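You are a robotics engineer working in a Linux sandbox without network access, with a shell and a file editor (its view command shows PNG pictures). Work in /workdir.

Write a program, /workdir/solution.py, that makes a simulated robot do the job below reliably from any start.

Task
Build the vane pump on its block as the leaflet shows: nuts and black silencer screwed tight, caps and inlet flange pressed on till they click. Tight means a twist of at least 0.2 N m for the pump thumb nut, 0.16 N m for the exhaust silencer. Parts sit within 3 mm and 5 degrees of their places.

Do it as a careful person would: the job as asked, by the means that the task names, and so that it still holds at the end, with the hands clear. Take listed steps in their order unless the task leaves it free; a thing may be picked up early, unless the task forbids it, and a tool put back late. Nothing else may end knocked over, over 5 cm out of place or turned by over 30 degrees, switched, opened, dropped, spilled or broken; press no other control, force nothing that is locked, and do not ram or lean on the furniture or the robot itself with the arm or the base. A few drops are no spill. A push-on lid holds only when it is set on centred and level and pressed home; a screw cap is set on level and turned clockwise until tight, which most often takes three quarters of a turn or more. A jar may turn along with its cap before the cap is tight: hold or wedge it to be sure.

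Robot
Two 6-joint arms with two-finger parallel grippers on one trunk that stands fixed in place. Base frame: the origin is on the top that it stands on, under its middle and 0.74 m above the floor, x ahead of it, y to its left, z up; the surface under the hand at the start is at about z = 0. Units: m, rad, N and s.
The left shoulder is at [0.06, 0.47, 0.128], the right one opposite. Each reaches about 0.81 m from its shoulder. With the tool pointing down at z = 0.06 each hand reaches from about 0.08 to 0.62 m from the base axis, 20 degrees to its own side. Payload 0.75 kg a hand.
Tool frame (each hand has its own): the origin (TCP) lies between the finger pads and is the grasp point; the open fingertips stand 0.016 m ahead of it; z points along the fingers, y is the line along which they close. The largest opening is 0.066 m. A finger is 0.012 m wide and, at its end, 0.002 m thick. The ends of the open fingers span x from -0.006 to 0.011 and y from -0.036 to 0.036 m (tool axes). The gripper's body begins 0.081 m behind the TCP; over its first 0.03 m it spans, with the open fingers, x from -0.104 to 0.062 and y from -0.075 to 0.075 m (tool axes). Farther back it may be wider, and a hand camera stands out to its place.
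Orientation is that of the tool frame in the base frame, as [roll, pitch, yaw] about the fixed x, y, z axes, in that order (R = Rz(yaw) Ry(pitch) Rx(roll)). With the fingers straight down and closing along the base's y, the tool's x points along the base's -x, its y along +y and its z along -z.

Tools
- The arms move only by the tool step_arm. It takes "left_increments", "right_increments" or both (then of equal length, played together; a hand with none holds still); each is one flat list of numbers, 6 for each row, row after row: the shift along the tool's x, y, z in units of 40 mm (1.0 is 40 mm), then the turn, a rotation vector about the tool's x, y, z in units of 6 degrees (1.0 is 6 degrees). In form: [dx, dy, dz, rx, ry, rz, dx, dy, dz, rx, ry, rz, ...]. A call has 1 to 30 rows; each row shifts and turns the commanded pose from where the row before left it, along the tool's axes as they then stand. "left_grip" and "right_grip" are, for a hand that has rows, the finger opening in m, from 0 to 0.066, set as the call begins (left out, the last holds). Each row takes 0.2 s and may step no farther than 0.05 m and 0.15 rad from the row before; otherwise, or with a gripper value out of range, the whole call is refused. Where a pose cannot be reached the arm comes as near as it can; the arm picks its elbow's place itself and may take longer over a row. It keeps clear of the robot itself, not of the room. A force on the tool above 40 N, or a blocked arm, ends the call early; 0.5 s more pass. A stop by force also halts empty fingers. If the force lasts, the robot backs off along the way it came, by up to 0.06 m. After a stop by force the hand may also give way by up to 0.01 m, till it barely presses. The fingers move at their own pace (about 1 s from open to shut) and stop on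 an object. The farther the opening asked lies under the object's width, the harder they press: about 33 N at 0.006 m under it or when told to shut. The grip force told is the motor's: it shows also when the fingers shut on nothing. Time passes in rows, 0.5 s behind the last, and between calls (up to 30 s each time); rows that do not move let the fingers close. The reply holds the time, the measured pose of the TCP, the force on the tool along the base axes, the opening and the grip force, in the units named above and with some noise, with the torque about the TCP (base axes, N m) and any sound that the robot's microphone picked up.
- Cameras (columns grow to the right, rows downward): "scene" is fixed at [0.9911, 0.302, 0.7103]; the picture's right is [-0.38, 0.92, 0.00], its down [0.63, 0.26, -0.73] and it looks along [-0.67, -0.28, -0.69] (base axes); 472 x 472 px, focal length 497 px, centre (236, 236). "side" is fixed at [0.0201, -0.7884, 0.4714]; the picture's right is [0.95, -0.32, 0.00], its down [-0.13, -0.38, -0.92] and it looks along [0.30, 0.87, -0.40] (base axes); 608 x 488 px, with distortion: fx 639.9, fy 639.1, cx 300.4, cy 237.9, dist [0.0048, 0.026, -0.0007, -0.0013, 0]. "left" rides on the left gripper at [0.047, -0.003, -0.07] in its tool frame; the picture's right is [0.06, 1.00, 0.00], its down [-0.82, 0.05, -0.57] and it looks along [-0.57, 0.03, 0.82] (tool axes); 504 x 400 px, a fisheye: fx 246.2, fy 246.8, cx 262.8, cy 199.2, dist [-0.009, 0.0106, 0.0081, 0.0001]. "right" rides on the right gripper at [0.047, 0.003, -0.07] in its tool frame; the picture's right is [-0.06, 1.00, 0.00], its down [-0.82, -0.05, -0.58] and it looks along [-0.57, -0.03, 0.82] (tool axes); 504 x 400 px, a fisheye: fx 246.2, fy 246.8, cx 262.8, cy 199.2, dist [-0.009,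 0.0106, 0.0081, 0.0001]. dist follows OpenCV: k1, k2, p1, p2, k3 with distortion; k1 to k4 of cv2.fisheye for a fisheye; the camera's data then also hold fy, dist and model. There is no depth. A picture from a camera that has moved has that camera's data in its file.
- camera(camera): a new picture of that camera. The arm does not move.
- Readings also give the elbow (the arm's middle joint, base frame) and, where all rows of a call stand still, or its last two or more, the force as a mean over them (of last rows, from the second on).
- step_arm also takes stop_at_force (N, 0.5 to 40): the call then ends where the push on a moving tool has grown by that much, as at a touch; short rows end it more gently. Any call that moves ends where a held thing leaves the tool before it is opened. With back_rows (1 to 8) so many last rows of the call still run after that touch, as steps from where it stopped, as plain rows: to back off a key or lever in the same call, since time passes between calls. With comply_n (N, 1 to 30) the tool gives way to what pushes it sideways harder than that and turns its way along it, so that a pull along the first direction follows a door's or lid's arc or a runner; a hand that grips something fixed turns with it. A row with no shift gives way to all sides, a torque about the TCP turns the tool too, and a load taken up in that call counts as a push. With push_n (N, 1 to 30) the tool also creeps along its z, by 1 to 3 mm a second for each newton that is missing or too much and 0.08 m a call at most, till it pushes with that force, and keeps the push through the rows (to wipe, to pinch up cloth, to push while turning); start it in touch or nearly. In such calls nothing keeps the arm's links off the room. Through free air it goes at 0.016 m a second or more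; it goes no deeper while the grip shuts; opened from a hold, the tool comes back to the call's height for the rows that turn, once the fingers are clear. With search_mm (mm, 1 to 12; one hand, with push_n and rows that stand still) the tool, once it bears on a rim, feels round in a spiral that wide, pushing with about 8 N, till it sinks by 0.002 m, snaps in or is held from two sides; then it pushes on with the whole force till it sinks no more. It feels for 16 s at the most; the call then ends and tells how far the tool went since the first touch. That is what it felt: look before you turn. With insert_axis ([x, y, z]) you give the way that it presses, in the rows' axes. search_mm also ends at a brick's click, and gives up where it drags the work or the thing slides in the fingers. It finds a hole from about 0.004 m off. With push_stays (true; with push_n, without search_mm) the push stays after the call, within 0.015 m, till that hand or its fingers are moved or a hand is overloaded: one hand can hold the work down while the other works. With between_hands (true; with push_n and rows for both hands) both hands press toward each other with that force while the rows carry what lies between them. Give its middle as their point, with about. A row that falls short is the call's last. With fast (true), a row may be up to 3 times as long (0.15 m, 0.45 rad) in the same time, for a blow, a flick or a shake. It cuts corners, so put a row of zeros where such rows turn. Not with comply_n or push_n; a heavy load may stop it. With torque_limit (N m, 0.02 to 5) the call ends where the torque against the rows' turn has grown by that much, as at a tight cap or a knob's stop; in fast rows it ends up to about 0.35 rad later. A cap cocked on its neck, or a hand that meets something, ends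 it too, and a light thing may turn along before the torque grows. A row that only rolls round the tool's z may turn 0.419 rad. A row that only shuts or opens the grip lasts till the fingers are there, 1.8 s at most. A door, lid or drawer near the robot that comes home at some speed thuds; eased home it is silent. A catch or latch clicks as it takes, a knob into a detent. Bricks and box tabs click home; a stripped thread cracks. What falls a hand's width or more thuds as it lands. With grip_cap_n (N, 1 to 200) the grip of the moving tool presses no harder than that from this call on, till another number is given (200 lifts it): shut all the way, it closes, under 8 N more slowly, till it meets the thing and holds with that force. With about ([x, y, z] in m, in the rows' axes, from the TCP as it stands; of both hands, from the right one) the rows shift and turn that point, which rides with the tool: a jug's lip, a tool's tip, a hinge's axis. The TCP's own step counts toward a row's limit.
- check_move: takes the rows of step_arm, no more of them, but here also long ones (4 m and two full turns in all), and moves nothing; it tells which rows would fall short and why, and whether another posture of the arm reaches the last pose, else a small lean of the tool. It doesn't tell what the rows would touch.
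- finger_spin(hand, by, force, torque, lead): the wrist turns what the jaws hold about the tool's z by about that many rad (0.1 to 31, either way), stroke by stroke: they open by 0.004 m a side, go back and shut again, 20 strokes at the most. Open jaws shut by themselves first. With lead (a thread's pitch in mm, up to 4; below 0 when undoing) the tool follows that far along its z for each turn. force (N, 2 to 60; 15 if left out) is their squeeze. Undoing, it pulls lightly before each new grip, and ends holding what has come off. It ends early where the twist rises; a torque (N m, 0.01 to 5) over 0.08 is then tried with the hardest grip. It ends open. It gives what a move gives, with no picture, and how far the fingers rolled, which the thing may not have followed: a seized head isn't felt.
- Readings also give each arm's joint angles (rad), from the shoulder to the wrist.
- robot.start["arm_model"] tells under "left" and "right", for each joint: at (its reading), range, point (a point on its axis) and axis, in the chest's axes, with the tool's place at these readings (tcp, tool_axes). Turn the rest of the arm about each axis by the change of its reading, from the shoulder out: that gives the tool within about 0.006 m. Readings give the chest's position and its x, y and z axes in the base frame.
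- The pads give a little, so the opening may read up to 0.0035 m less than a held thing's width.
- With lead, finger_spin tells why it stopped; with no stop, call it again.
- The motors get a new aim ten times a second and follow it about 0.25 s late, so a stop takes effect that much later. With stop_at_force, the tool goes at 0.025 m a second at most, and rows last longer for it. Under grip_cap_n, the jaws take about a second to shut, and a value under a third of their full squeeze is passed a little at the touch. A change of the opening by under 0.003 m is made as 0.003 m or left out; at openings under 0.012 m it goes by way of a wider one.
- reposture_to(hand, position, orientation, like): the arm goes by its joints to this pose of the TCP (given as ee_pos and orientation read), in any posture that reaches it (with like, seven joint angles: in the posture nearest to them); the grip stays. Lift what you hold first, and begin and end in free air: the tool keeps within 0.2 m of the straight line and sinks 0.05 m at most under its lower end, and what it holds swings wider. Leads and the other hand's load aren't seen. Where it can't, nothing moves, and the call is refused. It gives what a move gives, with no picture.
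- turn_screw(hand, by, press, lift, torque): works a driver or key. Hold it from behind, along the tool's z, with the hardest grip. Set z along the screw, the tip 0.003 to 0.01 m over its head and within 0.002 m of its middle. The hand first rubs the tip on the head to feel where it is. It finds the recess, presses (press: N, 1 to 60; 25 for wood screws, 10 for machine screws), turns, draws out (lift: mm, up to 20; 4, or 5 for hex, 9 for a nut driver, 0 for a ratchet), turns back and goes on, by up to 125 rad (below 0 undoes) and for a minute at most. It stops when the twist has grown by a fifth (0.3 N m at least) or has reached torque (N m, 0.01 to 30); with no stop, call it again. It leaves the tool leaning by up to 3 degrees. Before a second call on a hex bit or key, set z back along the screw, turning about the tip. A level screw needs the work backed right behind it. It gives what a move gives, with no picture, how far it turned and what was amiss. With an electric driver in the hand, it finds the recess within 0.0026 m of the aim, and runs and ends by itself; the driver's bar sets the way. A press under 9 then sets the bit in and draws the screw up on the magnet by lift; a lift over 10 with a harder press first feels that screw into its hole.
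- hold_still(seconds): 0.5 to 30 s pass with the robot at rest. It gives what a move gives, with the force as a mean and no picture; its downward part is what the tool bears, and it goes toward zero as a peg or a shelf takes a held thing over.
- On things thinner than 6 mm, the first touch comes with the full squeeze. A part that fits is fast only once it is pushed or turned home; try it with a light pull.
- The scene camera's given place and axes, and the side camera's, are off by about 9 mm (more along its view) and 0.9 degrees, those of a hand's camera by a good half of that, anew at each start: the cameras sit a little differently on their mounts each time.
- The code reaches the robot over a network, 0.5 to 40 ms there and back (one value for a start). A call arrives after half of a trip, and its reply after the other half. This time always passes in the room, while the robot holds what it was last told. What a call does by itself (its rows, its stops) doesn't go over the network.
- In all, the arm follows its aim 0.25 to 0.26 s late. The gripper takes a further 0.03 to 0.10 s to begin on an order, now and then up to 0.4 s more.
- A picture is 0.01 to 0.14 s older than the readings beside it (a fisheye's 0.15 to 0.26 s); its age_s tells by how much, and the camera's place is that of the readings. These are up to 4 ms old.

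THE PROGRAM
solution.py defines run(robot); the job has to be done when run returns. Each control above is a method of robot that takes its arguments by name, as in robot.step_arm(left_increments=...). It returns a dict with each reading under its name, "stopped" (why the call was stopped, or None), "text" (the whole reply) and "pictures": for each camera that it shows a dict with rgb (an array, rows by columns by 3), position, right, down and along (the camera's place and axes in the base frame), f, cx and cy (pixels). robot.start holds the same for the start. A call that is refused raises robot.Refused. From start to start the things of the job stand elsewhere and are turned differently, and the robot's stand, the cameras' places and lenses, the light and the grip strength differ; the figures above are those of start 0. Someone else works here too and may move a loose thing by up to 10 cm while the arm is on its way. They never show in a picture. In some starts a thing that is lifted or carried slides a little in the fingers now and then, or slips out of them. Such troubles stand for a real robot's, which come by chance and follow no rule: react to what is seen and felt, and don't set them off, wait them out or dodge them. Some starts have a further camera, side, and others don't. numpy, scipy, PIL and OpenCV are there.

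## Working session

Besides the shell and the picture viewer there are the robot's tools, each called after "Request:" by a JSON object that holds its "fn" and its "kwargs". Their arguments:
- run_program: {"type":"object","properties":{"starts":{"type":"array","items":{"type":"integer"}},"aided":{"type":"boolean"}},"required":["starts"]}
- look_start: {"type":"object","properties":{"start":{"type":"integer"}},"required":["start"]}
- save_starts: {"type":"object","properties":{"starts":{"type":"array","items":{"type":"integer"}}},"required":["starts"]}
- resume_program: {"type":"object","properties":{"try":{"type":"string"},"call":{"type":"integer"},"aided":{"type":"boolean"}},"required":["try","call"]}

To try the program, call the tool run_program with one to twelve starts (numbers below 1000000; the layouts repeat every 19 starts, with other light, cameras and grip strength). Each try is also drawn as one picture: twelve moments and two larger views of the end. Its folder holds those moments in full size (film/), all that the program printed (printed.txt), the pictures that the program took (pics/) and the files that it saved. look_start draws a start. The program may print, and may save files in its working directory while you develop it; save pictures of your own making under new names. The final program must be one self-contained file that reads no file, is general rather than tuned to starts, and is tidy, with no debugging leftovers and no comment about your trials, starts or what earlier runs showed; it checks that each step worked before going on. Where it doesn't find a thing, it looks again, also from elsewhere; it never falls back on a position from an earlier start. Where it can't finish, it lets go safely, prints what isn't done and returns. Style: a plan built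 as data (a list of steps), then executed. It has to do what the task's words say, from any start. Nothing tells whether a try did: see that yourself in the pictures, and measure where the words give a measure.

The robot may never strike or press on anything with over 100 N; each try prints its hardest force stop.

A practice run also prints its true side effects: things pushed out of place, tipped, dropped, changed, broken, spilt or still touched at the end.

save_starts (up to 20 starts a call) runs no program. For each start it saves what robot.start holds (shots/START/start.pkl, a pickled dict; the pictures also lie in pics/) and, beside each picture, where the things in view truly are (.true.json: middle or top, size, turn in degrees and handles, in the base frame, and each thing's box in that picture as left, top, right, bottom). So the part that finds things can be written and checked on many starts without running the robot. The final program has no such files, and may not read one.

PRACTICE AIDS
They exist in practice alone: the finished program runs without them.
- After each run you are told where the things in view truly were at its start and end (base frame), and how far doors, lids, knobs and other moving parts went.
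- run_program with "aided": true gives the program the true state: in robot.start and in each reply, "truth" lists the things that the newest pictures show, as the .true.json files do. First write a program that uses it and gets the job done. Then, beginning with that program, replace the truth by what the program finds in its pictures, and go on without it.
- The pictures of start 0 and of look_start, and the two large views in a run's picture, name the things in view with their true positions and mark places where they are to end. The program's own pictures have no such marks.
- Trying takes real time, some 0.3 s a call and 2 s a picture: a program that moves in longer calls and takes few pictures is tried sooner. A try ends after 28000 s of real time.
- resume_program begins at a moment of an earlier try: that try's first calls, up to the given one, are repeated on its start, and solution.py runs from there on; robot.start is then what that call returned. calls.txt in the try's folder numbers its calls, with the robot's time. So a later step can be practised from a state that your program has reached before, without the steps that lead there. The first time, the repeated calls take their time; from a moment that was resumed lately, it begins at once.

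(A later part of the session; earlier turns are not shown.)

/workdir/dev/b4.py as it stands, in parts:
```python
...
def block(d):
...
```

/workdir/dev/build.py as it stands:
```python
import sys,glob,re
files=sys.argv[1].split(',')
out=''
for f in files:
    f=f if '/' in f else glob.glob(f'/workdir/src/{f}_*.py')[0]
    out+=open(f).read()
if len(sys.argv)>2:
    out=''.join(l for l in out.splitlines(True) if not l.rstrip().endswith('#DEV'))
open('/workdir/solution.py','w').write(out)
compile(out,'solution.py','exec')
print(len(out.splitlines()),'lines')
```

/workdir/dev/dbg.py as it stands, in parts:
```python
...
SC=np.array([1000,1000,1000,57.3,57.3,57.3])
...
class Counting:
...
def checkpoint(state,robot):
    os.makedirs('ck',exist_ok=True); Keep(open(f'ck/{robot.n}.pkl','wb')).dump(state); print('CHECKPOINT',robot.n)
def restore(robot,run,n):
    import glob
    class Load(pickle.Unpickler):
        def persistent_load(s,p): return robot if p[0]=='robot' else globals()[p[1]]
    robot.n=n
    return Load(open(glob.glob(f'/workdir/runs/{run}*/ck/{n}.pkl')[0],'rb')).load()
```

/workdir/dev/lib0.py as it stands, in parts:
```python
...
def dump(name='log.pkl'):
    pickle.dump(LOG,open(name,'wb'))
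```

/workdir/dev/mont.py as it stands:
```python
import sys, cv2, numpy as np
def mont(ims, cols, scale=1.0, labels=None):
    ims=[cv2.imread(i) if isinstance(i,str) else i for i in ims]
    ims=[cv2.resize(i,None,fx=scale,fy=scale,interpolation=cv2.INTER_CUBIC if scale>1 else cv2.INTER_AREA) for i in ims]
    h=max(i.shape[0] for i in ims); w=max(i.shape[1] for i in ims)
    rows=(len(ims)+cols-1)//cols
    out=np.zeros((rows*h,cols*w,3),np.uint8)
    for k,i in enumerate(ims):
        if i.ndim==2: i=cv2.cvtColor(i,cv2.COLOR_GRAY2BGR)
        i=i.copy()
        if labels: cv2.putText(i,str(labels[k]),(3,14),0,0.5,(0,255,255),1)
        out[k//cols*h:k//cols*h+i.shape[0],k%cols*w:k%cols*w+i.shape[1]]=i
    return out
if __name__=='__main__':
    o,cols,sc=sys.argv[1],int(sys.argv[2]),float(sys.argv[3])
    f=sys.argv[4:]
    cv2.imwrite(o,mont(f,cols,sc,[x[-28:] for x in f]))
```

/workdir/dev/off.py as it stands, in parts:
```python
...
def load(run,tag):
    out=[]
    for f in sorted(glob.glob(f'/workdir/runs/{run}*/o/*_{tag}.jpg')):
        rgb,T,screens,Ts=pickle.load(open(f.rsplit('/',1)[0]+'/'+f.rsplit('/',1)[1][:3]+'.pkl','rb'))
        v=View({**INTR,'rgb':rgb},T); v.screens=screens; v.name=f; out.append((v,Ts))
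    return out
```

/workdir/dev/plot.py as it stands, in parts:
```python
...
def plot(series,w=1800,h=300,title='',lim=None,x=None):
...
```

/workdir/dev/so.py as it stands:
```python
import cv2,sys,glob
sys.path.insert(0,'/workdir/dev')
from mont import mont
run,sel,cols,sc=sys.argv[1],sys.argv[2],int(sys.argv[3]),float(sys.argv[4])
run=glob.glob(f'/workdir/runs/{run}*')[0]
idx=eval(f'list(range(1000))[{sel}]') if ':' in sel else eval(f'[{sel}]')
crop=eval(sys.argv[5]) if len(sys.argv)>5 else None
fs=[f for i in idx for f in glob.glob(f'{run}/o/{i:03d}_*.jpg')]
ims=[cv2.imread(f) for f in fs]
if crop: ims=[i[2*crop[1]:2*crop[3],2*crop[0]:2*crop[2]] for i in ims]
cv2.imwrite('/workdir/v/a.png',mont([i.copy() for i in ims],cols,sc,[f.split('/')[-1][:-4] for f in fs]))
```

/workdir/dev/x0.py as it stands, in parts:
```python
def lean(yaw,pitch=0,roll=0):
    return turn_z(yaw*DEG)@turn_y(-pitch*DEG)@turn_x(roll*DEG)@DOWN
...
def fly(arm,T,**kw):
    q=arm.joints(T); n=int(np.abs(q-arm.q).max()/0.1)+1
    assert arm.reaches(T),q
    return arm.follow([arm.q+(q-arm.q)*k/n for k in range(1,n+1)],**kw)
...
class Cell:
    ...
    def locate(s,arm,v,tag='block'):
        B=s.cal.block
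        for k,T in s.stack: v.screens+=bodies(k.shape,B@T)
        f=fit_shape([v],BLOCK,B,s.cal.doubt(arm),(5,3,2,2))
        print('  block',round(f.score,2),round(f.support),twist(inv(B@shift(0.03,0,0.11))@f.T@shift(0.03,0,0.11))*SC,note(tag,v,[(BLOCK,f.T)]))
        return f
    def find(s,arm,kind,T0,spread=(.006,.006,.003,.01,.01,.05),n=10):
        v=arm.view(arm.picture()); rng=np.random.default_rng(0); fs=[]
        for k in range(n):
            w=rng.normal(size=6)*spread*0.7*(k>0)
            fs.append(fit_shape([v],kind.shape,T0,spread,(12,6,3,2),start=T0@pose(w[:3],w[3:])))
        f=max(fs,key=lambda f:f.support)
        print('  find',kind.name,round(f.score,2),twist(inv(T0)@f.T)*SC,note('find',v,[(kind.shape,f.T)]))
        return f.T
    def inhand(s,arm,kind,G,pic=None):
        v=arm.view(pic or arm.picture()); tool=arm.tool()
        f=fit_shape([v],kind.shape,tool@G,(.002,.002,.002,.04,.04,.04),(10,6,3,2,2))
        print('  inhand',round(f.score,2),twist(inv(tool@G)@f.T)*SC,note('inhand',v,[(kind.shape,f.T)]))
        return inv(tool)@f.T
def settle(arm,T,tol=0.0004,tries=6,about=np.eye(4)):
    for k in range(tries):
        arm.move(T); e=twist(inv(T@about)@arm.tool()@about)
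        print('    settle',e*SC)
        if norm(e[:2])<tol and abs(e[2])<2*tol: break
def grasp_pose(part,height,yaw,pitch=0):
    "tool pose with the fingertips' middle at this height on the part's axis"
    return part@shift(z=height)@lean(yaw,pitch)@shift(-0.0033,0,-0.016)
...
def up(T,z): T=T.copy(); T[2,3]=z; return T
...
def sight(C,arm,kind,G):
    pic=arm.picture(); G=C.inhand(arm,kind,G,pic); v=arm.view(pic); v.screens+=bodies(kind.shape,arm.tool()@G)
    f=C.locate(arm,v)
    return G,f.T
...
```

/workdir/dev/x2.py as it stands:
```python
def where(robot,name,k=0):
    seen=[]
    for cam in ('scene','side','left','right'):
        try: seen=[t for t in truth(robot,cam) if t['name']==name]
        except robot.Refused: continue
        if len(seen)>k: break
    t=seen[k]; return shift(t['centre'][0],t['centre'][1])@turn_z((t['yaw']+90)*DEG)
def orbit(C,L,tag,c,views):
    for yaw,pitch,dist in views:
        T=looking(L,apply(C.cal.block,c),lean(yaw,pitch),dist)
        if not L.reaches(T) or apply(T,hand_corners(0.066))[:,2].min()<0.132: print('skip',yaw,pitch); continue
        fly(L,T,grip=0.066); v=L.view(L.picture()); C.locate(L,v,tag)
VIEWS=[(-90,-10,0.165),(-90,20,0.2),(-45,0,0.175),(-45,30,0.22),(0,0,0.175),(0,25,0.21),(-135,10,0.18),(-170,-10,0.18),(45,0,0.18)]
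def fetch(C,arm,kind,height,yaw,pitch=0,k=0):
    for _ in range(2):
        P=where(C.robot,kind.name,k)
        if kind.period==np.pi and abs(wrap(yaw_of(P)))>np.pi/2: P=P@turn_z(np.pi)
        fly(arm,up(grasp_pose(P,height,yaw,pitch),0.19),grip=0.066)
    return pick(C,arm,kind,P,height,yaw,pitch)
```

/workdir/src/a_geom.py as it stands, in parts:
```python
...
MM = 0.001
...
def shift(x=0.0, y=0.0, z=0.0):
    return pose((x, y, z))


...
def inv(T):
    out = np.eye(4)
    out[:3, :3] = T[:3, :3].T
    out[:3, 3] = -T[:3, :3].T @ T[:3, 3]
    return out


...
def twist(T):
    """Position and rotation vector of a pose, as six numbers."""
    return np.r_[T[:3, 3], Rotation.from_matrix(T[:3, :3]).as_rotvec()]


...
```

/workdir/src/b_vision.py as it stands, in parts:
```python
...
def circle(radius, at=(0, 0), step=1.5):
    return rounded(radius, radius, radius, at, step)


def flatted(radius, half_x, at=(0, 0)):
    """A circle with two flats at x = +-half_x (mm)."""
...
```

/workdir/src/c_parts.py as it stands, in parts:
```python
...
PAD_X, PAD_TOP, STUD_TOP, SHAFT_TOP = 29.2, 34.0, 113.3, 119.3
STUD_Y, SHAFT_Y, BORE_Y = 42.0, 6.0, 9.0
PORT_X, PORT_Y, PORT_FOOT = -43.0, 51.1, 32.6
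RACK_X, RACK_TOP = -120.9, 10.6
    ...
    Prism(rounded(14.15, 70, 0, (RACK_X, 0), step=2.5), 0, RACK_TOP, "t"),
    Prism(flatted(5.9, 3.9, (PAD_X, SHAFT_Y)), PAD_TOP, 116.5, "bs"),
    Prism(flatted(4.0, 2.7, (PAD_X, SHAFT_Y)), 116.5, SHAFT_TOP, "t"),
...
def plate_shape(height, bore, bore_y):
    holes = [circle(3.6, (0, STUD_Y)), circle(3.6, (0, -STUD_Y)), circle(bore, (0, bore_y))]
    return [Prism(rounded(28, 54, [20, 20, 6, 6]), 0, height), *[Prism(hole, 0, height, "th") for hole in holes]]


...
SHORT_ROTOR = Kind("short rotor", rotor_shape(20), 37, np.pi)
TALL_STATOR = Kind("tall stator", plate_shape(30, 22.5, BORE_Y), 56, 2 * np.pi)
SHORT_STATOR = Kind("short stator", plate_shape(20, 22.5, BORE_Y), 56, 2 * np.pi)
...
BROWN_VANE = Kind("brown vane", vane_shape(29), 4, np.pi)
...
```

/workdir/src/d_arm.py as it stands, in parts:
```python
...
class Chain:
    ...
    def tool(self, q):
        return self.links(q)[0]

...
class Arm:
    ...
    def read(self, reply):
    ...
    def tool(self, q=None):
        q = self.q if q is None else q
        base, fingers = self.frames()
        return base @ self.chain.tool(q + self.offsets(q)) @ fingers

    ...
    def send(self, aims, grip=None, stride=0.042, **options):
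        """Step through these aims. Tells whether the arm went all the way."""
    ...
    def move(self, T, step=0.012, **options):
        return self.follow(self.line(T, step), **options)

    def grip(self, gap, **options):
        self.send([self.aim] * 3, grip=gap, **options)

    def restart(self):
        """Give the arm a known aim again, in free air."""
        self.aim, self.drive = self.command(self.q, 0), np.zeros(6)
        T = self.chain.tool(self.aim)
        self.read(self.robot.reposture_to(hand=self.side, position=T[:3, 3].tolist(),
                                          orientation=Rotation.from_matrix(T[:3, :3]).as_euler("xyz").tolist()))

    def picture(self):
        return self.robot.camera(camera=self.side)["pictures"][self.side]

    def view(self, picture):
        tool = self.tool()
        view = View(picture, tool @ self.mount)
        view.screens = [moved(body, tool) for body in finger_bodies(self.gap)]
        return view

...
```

View /workdir/v/a.png

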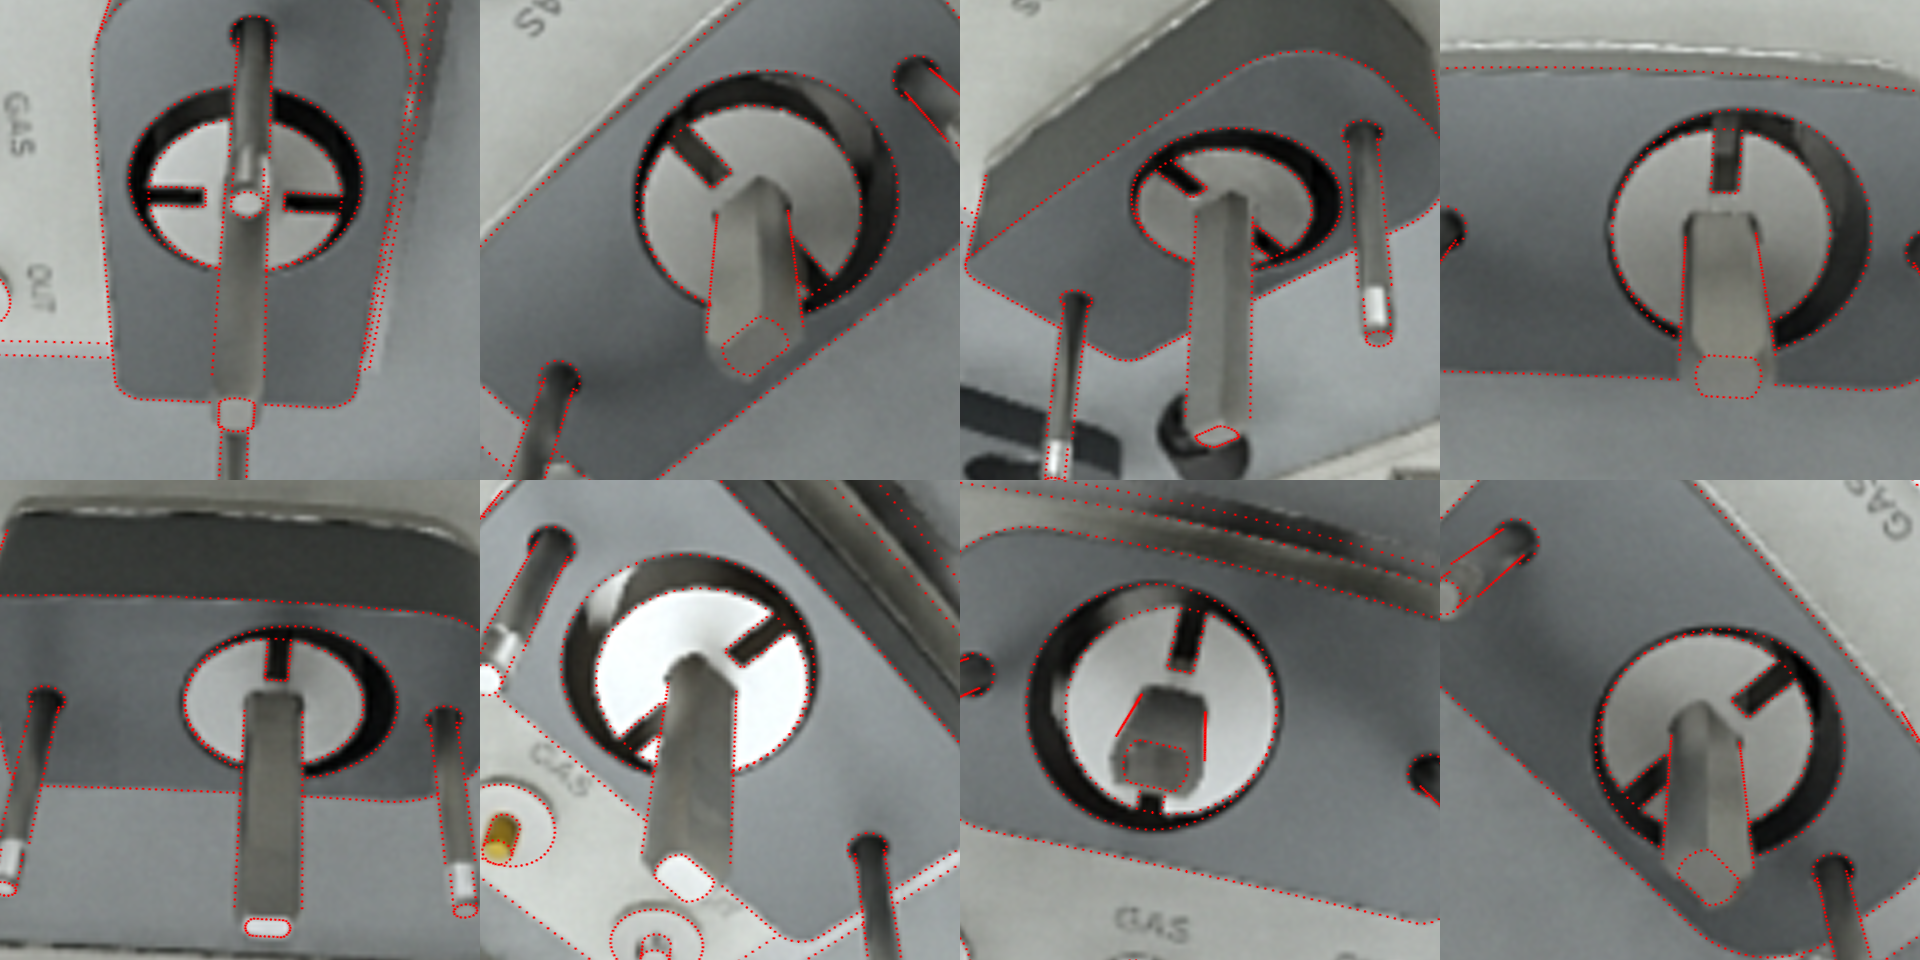

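```bash
cd /workdir; python3 - <<'E'
s=open('src/c_parts.py').read()
s=s.replace("STUD_Y, SHAFT_Y, BORE_Y = 42.0, 6.0, 9.0","STUD_Y, SHAFT_Y, BORE_Y = 42.0, 6.0, 9.5")
s=s.replace("circle(3.6, (0, STUD_Y)), circle(3.6, (0, -STUD_Y))","circle(3.85, (0, STUD_Y)), circle(3.85, (0, -STUD_Y))")
s=s.replace("[20, 20, 6, 6]","[20.4, 20.4, 6.4, 6.4]").replace("22.5, BORE_Y","22.3, BORE_Y")
s=s.replace("flatted(5.9, 3.9,","flatted(6, 4,")
open('src/c_parts.py','w').write(s)
E
cat > dev/x4.py <<'E'
def pick_vane(C,arm,kind,y,pitch=0,off=0.0015,depth=0.008):
    P=C.cal.block@shift(RACK_X*MM,y*MM,0.004)
    g=lambda h: grasp_pose(P@shift(x=off),h,0,pitch)
    fly(arm,g(0.16),grip=0.03)
    arm.move(g(kind.height+0.04),step=0.03)
    v=arm.view(arm.picture()); P=C.locate(arm,v).T@shift(RACK_X*MM,y*MM,0.004)
    P=C.find(arm,kind,P,n=2,spread=(.001,.001,.001,.02,.02,.02))
    arm.move(g(kind.height+0.006),grip=0.016)
    P=C.find(arm,kind,P,n=2,spread=(.001,.001,.001,.02,.02,.02))
    settle(arm,g(kind.height-depth),tol=0.0007,tries=3)
    G=inv(arm.tool())@P
    arm.grip(0.0); arm.grip(0.0); print('gap',arm.gap,arm.squeeze)
    T=arm.tool(); arm.move(shift(z=0.03)@T,step=0.004)
    G=C.inhand(arm,kind,G)
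    arm.move(up(T,0.17),step=0.03)
    G=C.inhand(arm,kind,G); print('G',twist(inv(lean(0,pitch)@shift(0,0,0))@G*0+G)*SC)
    return G
def run(robot):
    robot=Counting(robot); C=restore(robot,'012',118); L,R=C.arms
    G=pick_vane(C,L,BROWN_VANE,54)
    place=shift((PAD_X+14.7)*MM,SHAFT_Y*MM,0.034)
    B=C.cal.block
    fly(L,B@up(place,0.125)@inv(G))
    checkpoint((C,G),robot)
    for dx,dy in [(0,0),(1.5,0),(0,1.5),(-1.5,-1.5),(2,-2)]:
        at=lambda z:B@shift(dx*MM,dy*MM)@up(place,z)
        L.move(at(0.07)@inv(G))
        G,B=sight(C,L,BROWN_VANE,G)
        settle(L,at(0.067)@inv(G),tol=0.0007,tries=3,about=G)
        print('TRY',dx,dy,twist(inv(place)@inv(B)@L.tool()@G)*SC)
        t0=L.reply['time_s']
        r=L.read(robot.step_arm(left_increments=[0.]*12,push_n=6,search_mm=4))
        print(r['time_s']-t0,r['text'])
        print('  after',twist(inv(place)@inv(B)@L.tool()@G)*SC)
        G,B=sight(C,L,BROWN_VANE,G)
        print('  seen',twist(inv(place)@inv(B)@L.tool()@G)*SC)
        L.aim=L.q; L.drive*=0
        L.move(shift(z=0.04)@L.tool(),step=0.004)
        print('  up',twist(inv(place)@inv(B)@L.tool()@G)*SC)
        L.restart(); L.sag*=0
E
python3 dev/build.py a,b,c,d,dev/dbg.py,dev/x0.py,dev/x2.py,dev/x4.py
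```

```text
926 lines
```

Request:
{"fn": "resume_program", "kwargs": {"try": "012_start0", "call": 118, "aided": true}}

```text
start 0: the program ran to its end; ended at 301 s after 54 calls; force stops 2, the hardest at 40 N; side effects: vane tall is still touched; picture: runs/013_start0/film.png
truly, at the start (base frame, m): tall rotor middle [0.231, 0.293, 0.015], turned -158.0 degrees; tall stator middle [0.141, 0.097, 0.015], turned -82.0 degrees; dividing plate middle [0.441, 0.218, 0.005], turned 93.0 degrees; short rotor middle [0.236, -0.108, 0.01], turned -94.0 degrees; short stator middle [0.48, -0.156, 0.01], turned -164.0 degrees; end plate middle [0.288, -0.252, 0.006], turned 28.0 degrees; brown vane middle [0.24, 0.104, 0.019], turned -90.0 degrees; brown vane middle [0.24, 0.068, 0.019], turned -90.0 degrees; black vane middle [0.24, 0.032, 0.014], turned -90.0 degrees; black vane middle [0.24, -0.004, 0.014], turned -90.0 degrees; pump thumb nut middle [0.388, -0.211, 0.009], turned -166.0 degrees; pump thumb nut middle [0.321, -0.16, 0.009], turned -79.0 degrees; shaft cap middle [0.41, -0.283, 0.009], turned -96.0 degrees; inlet flange middle [0.264, 0.212, 0.015], turned 2.0 degrees; ballast cap middle [0.643, 0.255, 0.009], turned 42.0 degrees; exhaust silencer middle [0.521, -0.073, 0.016], turned 153.0 degrees
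truly, at the end (base frame, m): tall rotor middle [0.39, 0.055, 0.049], turned -95.0 degrees; tall stator middle [0.391, 0.05, 0.049], turned -90.0 degrees; dividing plate middle [0.441, 0.218, 0.005], turned 93.0 degrees; short rotor middle [0.236, -0.108, 0.01], turned -94.0 degrees; short stator middle [0.48, -0.156, 0.01], turned -164.0 degrees; end plate middle [0.288, -0.252, 0.006], turned 28.0 degrees; brown vane middle [0.24, 0.068, 0.019], turned -90.0 degrees; black vane middle [0.24, 0.032, 0.014], turned -90.0 degrees; black vane middle [0.24, -0.004, 0.014], turned -90.0 degrees; pump thumb nut middle [0.388, -0.211, 0.009], turned -166.0 degrees; pump thumb nut middle [0.321, -0.16, 0.009], turned -79.0 degrees; shaft cap middle [0.41, -0.283, 0.009], turned -96.0 degrees; inlet flange middle [0.264, 0.212, 0.015], turned 2.0 degrees; ballast cap middle [0.643, 0.255, 0.009], turned 42.0 degrees; exhaust silencer middle [0.521, -0.073, 0.016], turned 153.0 degrees; pump leaflet middle [0.682, 0.012, 0.133], turned -90.0 degrees
-2.618]
right_ft_force: [0.0, -0.2, -0.1]
right_mean force: [-0.07, 0.01, 0.05]
right_torque: [-0.04, 0.01, -0.01]
right_finger_gap: 0.066
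right_finger_force: 0.1
right_joint angles: [0.565, -0.445, 0.0, 1.93, -0.002, 1.653, 0.04]
right_elbow: [-0.0039, -0.5099, 0.4239]
left joints allow a turn about the tool's z of: [3.84, -2.094]
the left tool went since the first touch: [0.0022, 0.0002, -0.0117]
chest position: [-0.0, 0.0, 0.128]
chest axes: [[1.0, 0.0, 0.0], [0.0, 1.0, 0.0], [0.0, 0.0, 1.0]]
stops so far: 1, the hardest at 40 N
stopped in row 2 (left hand): it sank and bears again, or is held from two sides; the commanded pose is now the measured one
  after [ 2.31 -2.59 13.42 -0.64 -0.99 -0.25]
  inhand 0.33 [-0.29 -1.75 -0.02  0.83 -0.19  0.1 ] 20
  block 0.71 56 [0.3  0.22 0.69 0.11 0.04 0.04] 21
  seen [ 2.13 -3.93 14.05  0.3  -1.24 -0.13]
  up [ 3.33 -5.14 67.48 -0.97 -2.22 -0.01]
  inhand 0.14 [ 1.6   0.45  0.64 -0.23  0.83 -0.07] 22
  block 0.75 64 [ 0.72 -0.31  2.71 -0.06  0.02  0.04] 23
    settle [ 0.    0.17 -0.03 -0.12 -0.12  0.28]
TRY 2 -2 [ 2.   -1.83 32.97 -0.12 -0.12  0.28]
10.400000000000034 time_s: 296.6
left_ee_pos: [0.4156, 0.0604, 0.0807]
left_orientation: [-3.108, 0.01, -3.099]
left_ft_force: [13.5, -14.1, 8.5]
left_mean force: [1.94, -1.79, 10.16]
left_torque: [0.16, 0.04, -0.04]
left_finger_gap: 0.0029
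left_finger_force: 33.2
left_joint angles: [0.852, 0.698, 0.0, 1.004, 0.012, 1.407, 0.89]
left_elbow: [0.217, 0.2909, 0.3189]
right_ee_pos: [0.2494, -0.3501, 0.2505]
right_orientation: [-3.14, 0.004, -2.618]
right_ft_force: [0.5, 0.0, -0.2]
right_mean force: [0.04, 0.01, 0.06]
right_torque: [0.0, 0.0, -0.02]
right_finger_gap: 0.066
right_finger_force: 0.1
right_joint angles: [0.565, -0.445, 0.0, 1.93, -0.002, 1.653, 0.042]
right_elbow: [-0.0039, -0.5099, 0.4239]
left joints allow a turn about the tool's z of: [3.84, -2.094]
the left tool went since the first touch: [-0.0009, 0.0001, -0.0072]
chest position: [-0.0, 0.0, 0.128]
chest axes: [[1.0, 0.0, 0.0001], [0.0, 1.0, 0.0], [-0.0001, 0.0, 1.0]]
stops so far: 2, the hardest at 40 N
stopped in row 2 (left hand): the force on the tool passed its limit at 40 N (the readings are from after the stop); the commanded pose is now the measured one
  after [ 2.69 -2.65  9.   -0.59 -0.72 -0.92]
  inhand 0.44 [-0.62 -2.72 -0.    0.57 -0.13  0.38] 24
  block 0.71 53 [ 0.01  0.2   0.54 -0.    0.18  0.03] 25
  seen [ 2.91 -5.93 11.24 -0.08 -1.01 -0.52]
  up [ 4.51 -7.22 66.5  -1.68 -2.41 -0.55]
```

```bash
cd /workdir; grep -v "^right_\|^chest\|joints allow\|_elbow\|joint angles\|orientation\|finger_" runs/013_start0/printed.txt; python3 dev/so.py 013 1:26 7 0.8 "(180,60,350,260)"
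```

```text
  block 0.75 88 [ 0.92  0.25  0.37  0.06 -0.16 -0.01] 1
  find brown vane 0.77 [ 0.23 -0.35  0.01 -0.64 -0.15 -0.08] 2
  find brown vane 0.7 [ 0.12 -0.62 -0.13 -0.77 -0.43 -0.21] 3
    settle [-0.58 -0.26  0.97 -0.17  0.13 -0.17]
gap 0.0029 33.1
  inhand 0.96 [-0.19 -0.02  0.06  0.46  1.27  0.29] 4
  inhand 0.85 [ 0.01  0.15 -0.2   0.08 -0.03  0.9 ] 5
G [   5.48    0.3    36.19   -1.58 -178.9     0.61]
CHECKPOINT 132
  inhand 0.29 [-0.07 -2.8   0.01  0.28  0.01  0.34] 6
  block 0.71 61 [ 0.38  0.2   0.32  0.03 -0.02  0.02] 7
    settle [ 0.57  2.29 -0.42  0.12  0.11 -0.05]
    settle [ 0.13  1.11  1.89  0.01 -0.01 -0.04]
    settle [ 0.86 -0.3   0.71 -0.16 -0.07  0.01]
TRY 0 0 [ 0.86 -0.3  33.71 -0.16 -0.07  0.01]
6.300000000000011 time_s: 221.0
left_ee_pos: [0.4149, 0.0622, 0.0804]
left_ft_force: [9.0, -9.7, 5.4]
left_mean force: [-0.66, 0.82, 8.03]
left_torque: [0.21, 0.13, -0.03]
the left tool went since the first touch: [0.0016, -0.0009, -0.0187]
stopped in row 2 (left hand): it sank and bears again, or is held from two sides; the commanded pose is now the measured one
  after [ 2.14 -2.04 10.75 -0.7   1.67  0.34]
  inhand 0.46 [-0.61 -3.76  0.16  1.24 -0.2   0.51] 8
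  block 0.73 54 [ 0.43  0.2   0.59 -0.01  0.05  0.1 ] 9
  seen [ 1.58 -5.78 10.72  0.59  1.41  0.76]
  up [ 1.3  -8.05 66.3  -0.93  0.32  0.85]
  inhand 0.5 [-0.5   2.86 -0.26 -1.1   0.85 -0.41] 10
  block 0.75 62 [-0.11  0.47  0.52  0.05  0.03 -0.05] 11
    settle [ 0.78 -0.16 -0.42 -0.02  0.01  0.13]
    settle [-0.22 -0.17 -1.12 -0.02  0.01  0.13]
TRY 1.5 0 [ 1.28 -0.17 31.88 -0.02  0.01  0.13]
11.599999999999994 time_s: 242.7
left_ee_pos: [0.4128, 0.0648, 0.0977]
left_ft_force: [-1.3, 2.7, -0.1]
left_mean force: [4.02, -4.13, 11.71]
left_torque: [-0.2, -0.21, -0.01]
the left tool went since the first touch: [-0.0011, 0.0003, -0.0007]
stops so far: 1, the hardest at 40 N
stopped in row 2 (left hand): the force on the tool passed its limit at 40 N (the readings are from after the stop); the commanded pose is now the measured one
  after [ 2.63 -1.82 28.09 -2.01 -2.64  2.13]
  inhand 0.08 [-0.13 -0.05 -0.06  0.04 -0.09  0.01] 12
  block 0.71 57 [ 0.48  0.07  0.35 -0.01  0.01 -0.07] 13
  seen [ 1.9  -1.43 28.19 -1.91 -2.71  2.16]
  up [ 2.95 -2.61 82.45 -3.27 -3.77  1.81]
  inhand 0.45 [-0.37  2.39 -0.11 -0.1  -0.35 -0.55] 14
  block 0.75 65 [ 0.23  0.07  1.33 -0.07 -0.04  0.08] 15
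    settle [-0.22 -0.46  4.92 -0.16 -0.18  0.05]
    settle [-0.6   0.12 -1.1   0.12  0.12  0.04]
TRY 0 1.5 [-0.6   1.62 31.9   0.12  0.12  0.04]
7.000000000000028 time_s: 260.1
left_ee_pos: [0.4152, 0.0606, 0.08]
left_ft_force: [5.6, -7.3, 4.7]
left_mean force: [5.36, -5.77, 8.85]
left_torque: [0.08, 0.01, -0.02]
the left tool went since the first touch: [0.0016, -0.0021, -0.0179]
stops so far: 1, the hardest at 40 N
stopped in row 2 (left hand): it sank and bears again, or is held from two sides; the commanded pose is now the measured one
  after [ 2.6  -2.6   9.18 -1.22 -0.8   0.21]
  inhand 0.45 [-0.52 -2.07 -0.1   0.77 -0.29  0.29] 16
  block 0.71 53 [ 0.16  0.03  0.56 -0.01  0.08  0.09] 17
  seen [ 2.3  -4.71  9.92 -0.52 -1.21  0.49]
  up [ 4.08 -6.48 62.23 -1.9  -2.2   0.53]
  inhand 0.3 [-0.58  3.5  -0.16 -0.   -0.27 -0.52] 18
  block 0.75 64 [ 0.35  0.51  1.32  0.22 -0.02  0.05] 19
    settle [-0.4  -0.67  1.12 -0.12 -0.09  0.08]
    settle [-0.18  0.31 -0.78  0.15  0.21  0.08]
TRY -1.5 -1.5 [-1.68 -1.19 32.22  0.15  0.21  0.08]
7.699999999999989 time_s: 277.9
left_ee_pos: [0.4164, 0.0598, 0.0845]
left_ft_force: [5.2, -6.4, 3.8]
left_mean force: [3.44, -1.88, 9.2]
left_torque: [-0.15, -0.18, -0.02]
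the left tool went since the first touch: [0.0022, 0.0002, -0.0117]
stops so far: 1, the hardest at 40 N
stopped in row 2 (left hand): it sank and bears again, or is held from two sides; the commanded pose is now the measured one
  after [ 2.31 -2.59 13.42 -0.64 -0.99 -0.25]
  inhand 0.33 [-0.29 -1.75 -0.02  0.83 -0.19  0.1 ] 20
  block 0.71 56 [0.3  0.22 0.69 0.11 0.04 0.04] 21
  seen [ 2.13 -3.93 14.05  0.3  -1.24 -0.13]
  up [ 3.33 -5.14 67.48 -0.97 -2.22 -0.01]
  inhand 0.14 [ 1.6   0.45  0.64 -0.23  0.83 -0.07] 22
  block 0.75 64 [ 0.72 -0.31  2.71 -0.06  0.02  0.04] 23
    settle [ 0.    0.17 -0.03 -0.12 -0.12  0.28]
TRY 2 -2 [ 2.   -1.83 32.97 -0.12 -0.12  0.28]
10.400000000000034 time_s: 296.6
left_ee_pos: [0.4156, 0.0604, 0.0807]
left_ft_force: [13.5, -14.1, 8.5]
left_mean force: [1.94, -1.79, 10.16]
left_torque: [0.16, 0.04, -0.04]
the left tool went since the first touch: [-0.0009, 0.0001, -0.0072]
stops so far: 2, the hardest at 40 N
stopped in row 2 (left hand): the force on the tool passed its limit at 40 N (the readings are from after the stop); the commanded pose is now the measured one
  after [ 2.69 -2.65  9.   -0.59 -0.72 -0.92]
  inhand 0.44 [-0.62 -2.72 -0.    0.57 -0.13  0.38] 24
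  block 0.71 53 [ 0.01  0.2   0.54 -0.    0.18  0.03] 25
  seen [ 2.91 -5.93 11.24 -0.08 -1.01 -0.52]
  up [ 4.51 -7.22 66.5  -1.68 -2.41 -0.55]
```

View /workdir/v/a.png

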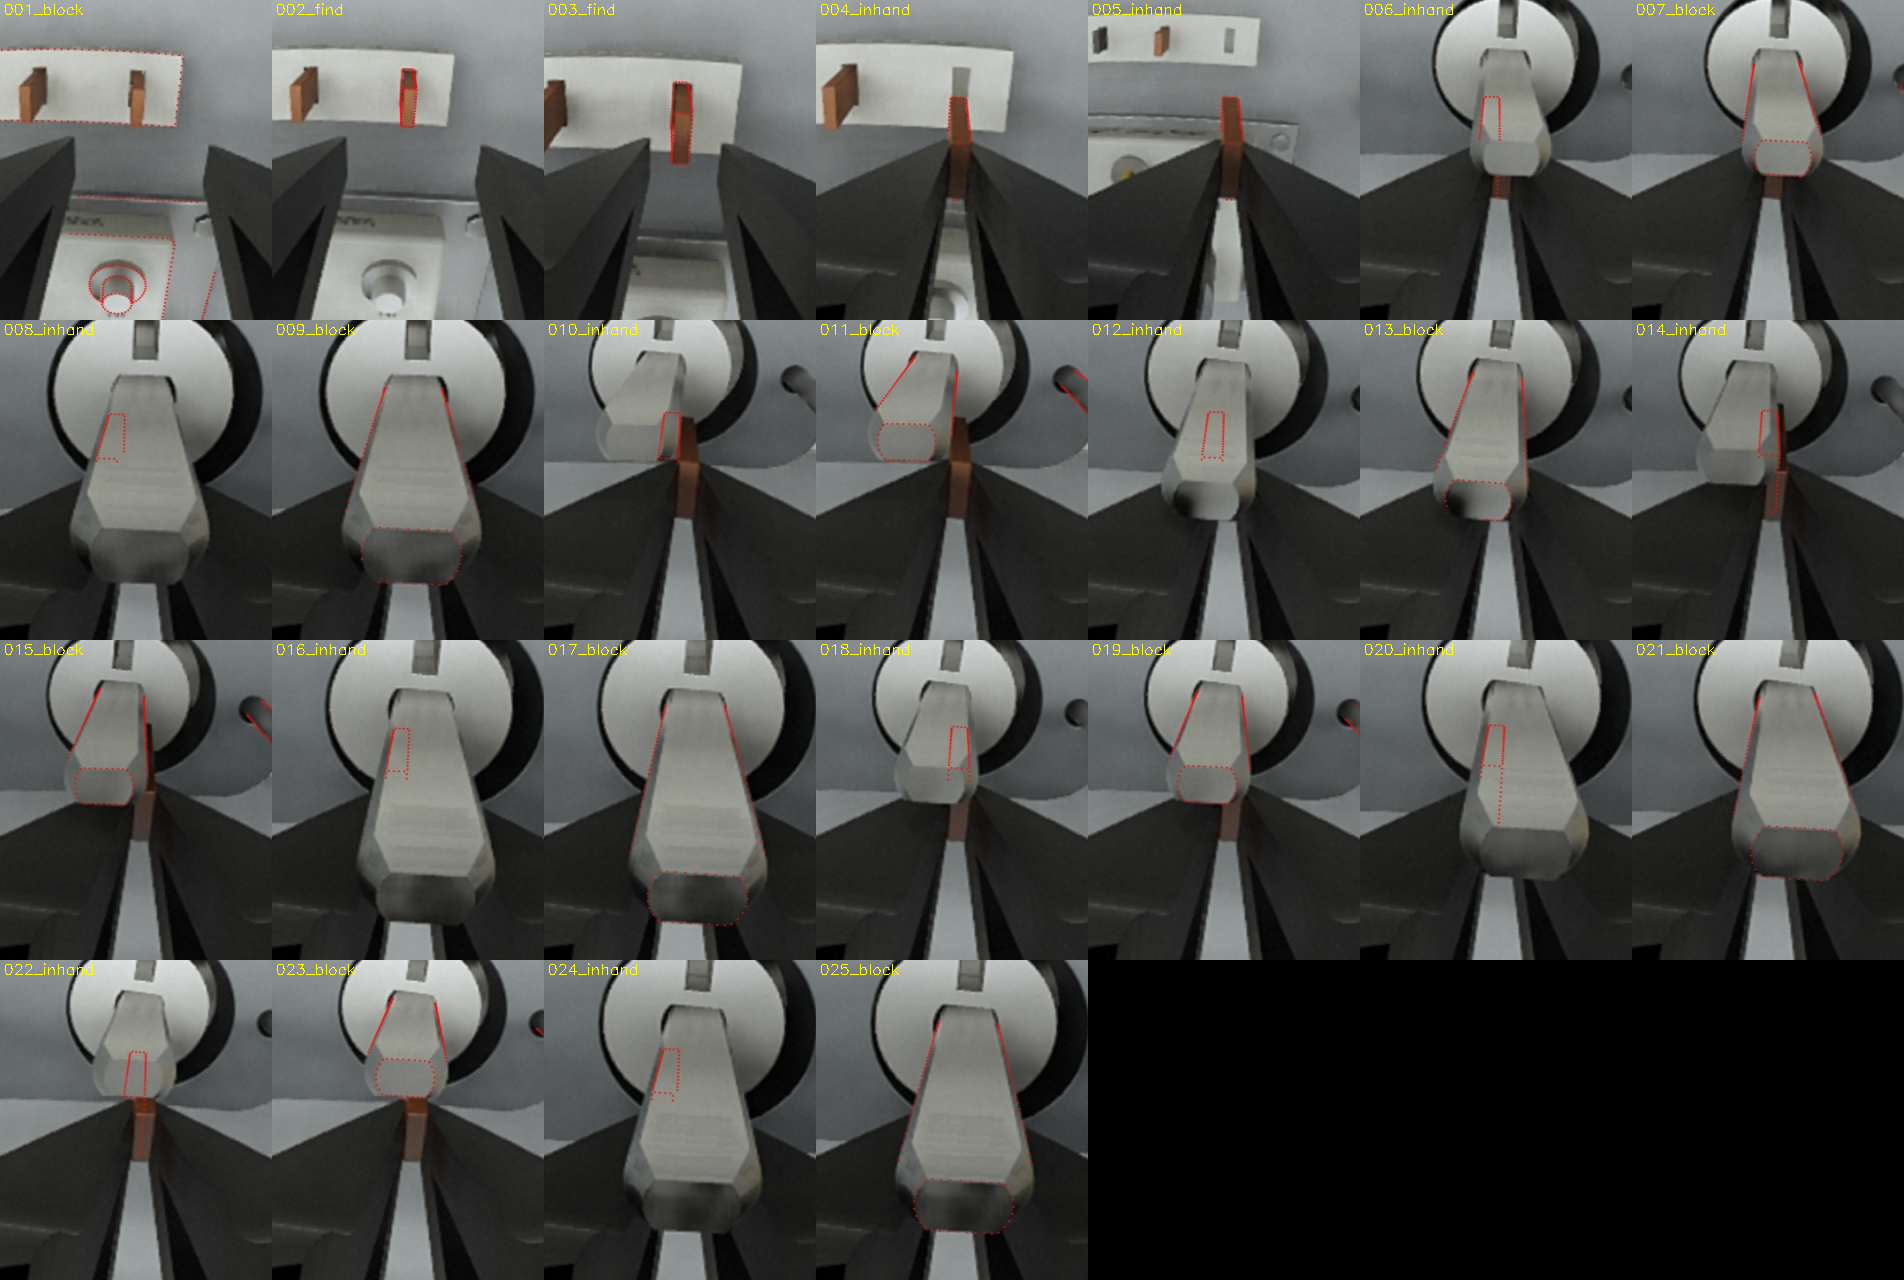

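```bash
cd /workdir; cat > dev/x5.py <<'E'
def run(robot):
    robot=Counting(robot); C,G=restore(robot,'013',132); L,R=C.arms
    L.move(shift(z=0.02)@L.tool())
    log=[]
    base=L.aim.copy()
    for j,amp,st in ((3,0.014,0.001),(4,0.014,0.001),(0,0.008,0.0007),(1,0.04,0.0025),(2,0.02,0.0015)):
        seq=np.r_[np.arange(0,amp,st),np.arange(amp,-amp,-st),np.arange(-amp,0.0001,st)]
        for d in seq:
            a=base.copy(); a[j]+=d; L.send([a]); log.append((j,a,L.q,L.force,L.reply['time_s']))
        base[j]=L.aim[j]
    pickle.dump(log,open('jl.pkl','wb'))
E
python3 dev/build.py a,b,c,d,dev/dbg.py,dev/x0.py,dev/x2.py,dev/x5.py; cat dev/plot.py
```

```text
897 lines
import numpy as np,cv2
COL=[(0,0,255),(0,160,0),(255,0,0),(0,160,200),(200,0,200),(150,150,0),(0,0,0),(120,120,120)]
def plot(series,w=1800,h=300,title='',lim=None,x=None):
    im=np.full((h,w,3),255,np.uint8); a=np.concatenate([np.ravel(s) for s in series]); lo,hi=lim or (a.min(),a.max()); hi=hi+1e-9
    st=10**np.floor(np.log10((hi-lo)/2.5)); st*=1 if (hi-lo)/st<12 else 2
    Y=lambda v:int(h-10-(v-lo)/(hi-lo)*(h-20))
    for v in np.arange(np.ceil(lo/st)*st,hi,st): cv2.line(im,(40,Y(v)),(w,Y(v)),(225,225,225)); cv2.putText(im,'%g'%round(v,4),(0,Y(v)+4),0,0.4,(0,0,0))
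    for k,s in enumerate(series):
        xs=np.arange(len(s)) if x is None else np.array(x); P=np.array([(45+(xx-xs.min())*(w-50)/max(np.ptp(xs),1e-9),Y(v)) for xx,v in zip(xs,s)],np.int32)
        cv2.polylines(im,[P],False,COL[k%8],1,cv2.LINE_AA)
        for p in P: cv2.circle(im,tuple(map(int,p)),2,COL[k%8],-1)
    cv2.putText(im,title,(60,15),0,0.5,(0,0,0)); return im
```

Request:
{"fn": "resume_program", "kwargs": {"try": "013_start0", "call": 132, "aided": true}}

```text
start 0: the program ran to its end; ended at 409 s after 282 calls; force stops 0; side effects: vane tall is still touched; picture: runs/014_start0/film.png
truly, at the start (base frame, m): tall rotor middle [0.231, 0.293, 0.015], turned -158.0 degrees; tall stator middle [0.141, 0.097, 0.015], turned -82.0 degrees; dividing plate middle [0.441, 0.218, 0.005], turned 93.0 degrees; short rotor middle [0.236, -0.108, 0.01], turned -94.0 degrees; short stator middle [0.48, -0.156, 0.01], turned -164.0 degrees; end plate middle [0.288, -0.252, 0.006], turned 28.0 degrees; brown vane middle [0.24, 0.104, 0.019], turned -90.0 degrees; brown vane middle [0.24, 0.068, 0.019], turned -90.0 degrees; black vane middle [0.24, 0.032, 0.014], turned -90.0 degrees; black vane middle [0.24, -0.004, 0.014], turned -90.0 degrees; pump thumb nut middle [0.388, -0.211, 0.009], turned -166.0 degrees; pump thumb nut middle [0.321, -0.16, 0.009], turned -79.0 degrees; shaft cap middle [0.41, -0.283, 0.009], turned -96.0 degrees; inlet flange middle [0.264, 0.212, 0.015], turned 2.0 degrees; ballast cap middle [0.643, 0.255, 0.009], turned 42.0 degrees; exhaust silencer middle [0.521, -0.073, 0.016], turned 153.0 degrees
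truly, at the end (base frame, m): tall rotor middle [0.39, 0.056, 0.049], turned -90.0 degrees; tall stator middle [0.39, 0.05, 0.049], turned -90.0 degrees; dividing plate middle [0.441, 0.218, 0.005], turned 93.0 degrees; short rotor middle [0.236, -0.108, 0.01], turned -94.0 degrees; short stator middle [0.48, -0.156, 0.01], turned -164.0 degrees; end plate middle [0.288, -0.252, 0.006], turned 28.0 degrees; brown vane middle [0.405, 0.057, 0.161], turned -91.0 degrees; brown vane middle [0.24, 0.068, 0.019], turned -90.0 degrees; black vane middle [0.24, 0.032, 0.014], turned -90.0 degrees; black vane middle [0.24, -0.004, 0.014], turned -90.0 degrees; pump thumb nut middle [0.388, -0.211, 0.009], turned -166.0 degrees; pump thumb nut middle [0.321, -0.16, 0.009], turned -79.0 degrees; shaft cap middle [0.41, -0.283, 0.009], turned -96.0 degrees; inlet flange middle [0.264, 0.212, 0.015], turned 2.0 degrees; ballast cap middle [0.643, 0.255, 0.009], turned 42.0 degrees; exhaust silencer middle [0.521, -0.073, 0.016], turned 153.0 degrees
```

```bash
cd /workdir; cat > dev/k3.py <<'E'
import pickle,sys,numpy as np,cv2
sys.path.insert(0,'dev'); from plot import plot
L=pickle.load(open('runs/014_start0/jl.pkl','rb')); ims=[]
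for j in (3,4,0,1,2):
    A=np.array([l[1] for l in L if l[0]==j]); Q=np.array([l[2] for l in L if l[0]==j])
    ims.append(plot([(A[:,j]-Q[0,j])*1000]+[(Q[:,k]-Q[0,k])*1000 for k in range(6)],h=260,title=f'joint {j}'))
cv2.imwrite('v/a.png',np.vstack(ims))
E
python3 dev/k3.py
```

```text
(no output)
```

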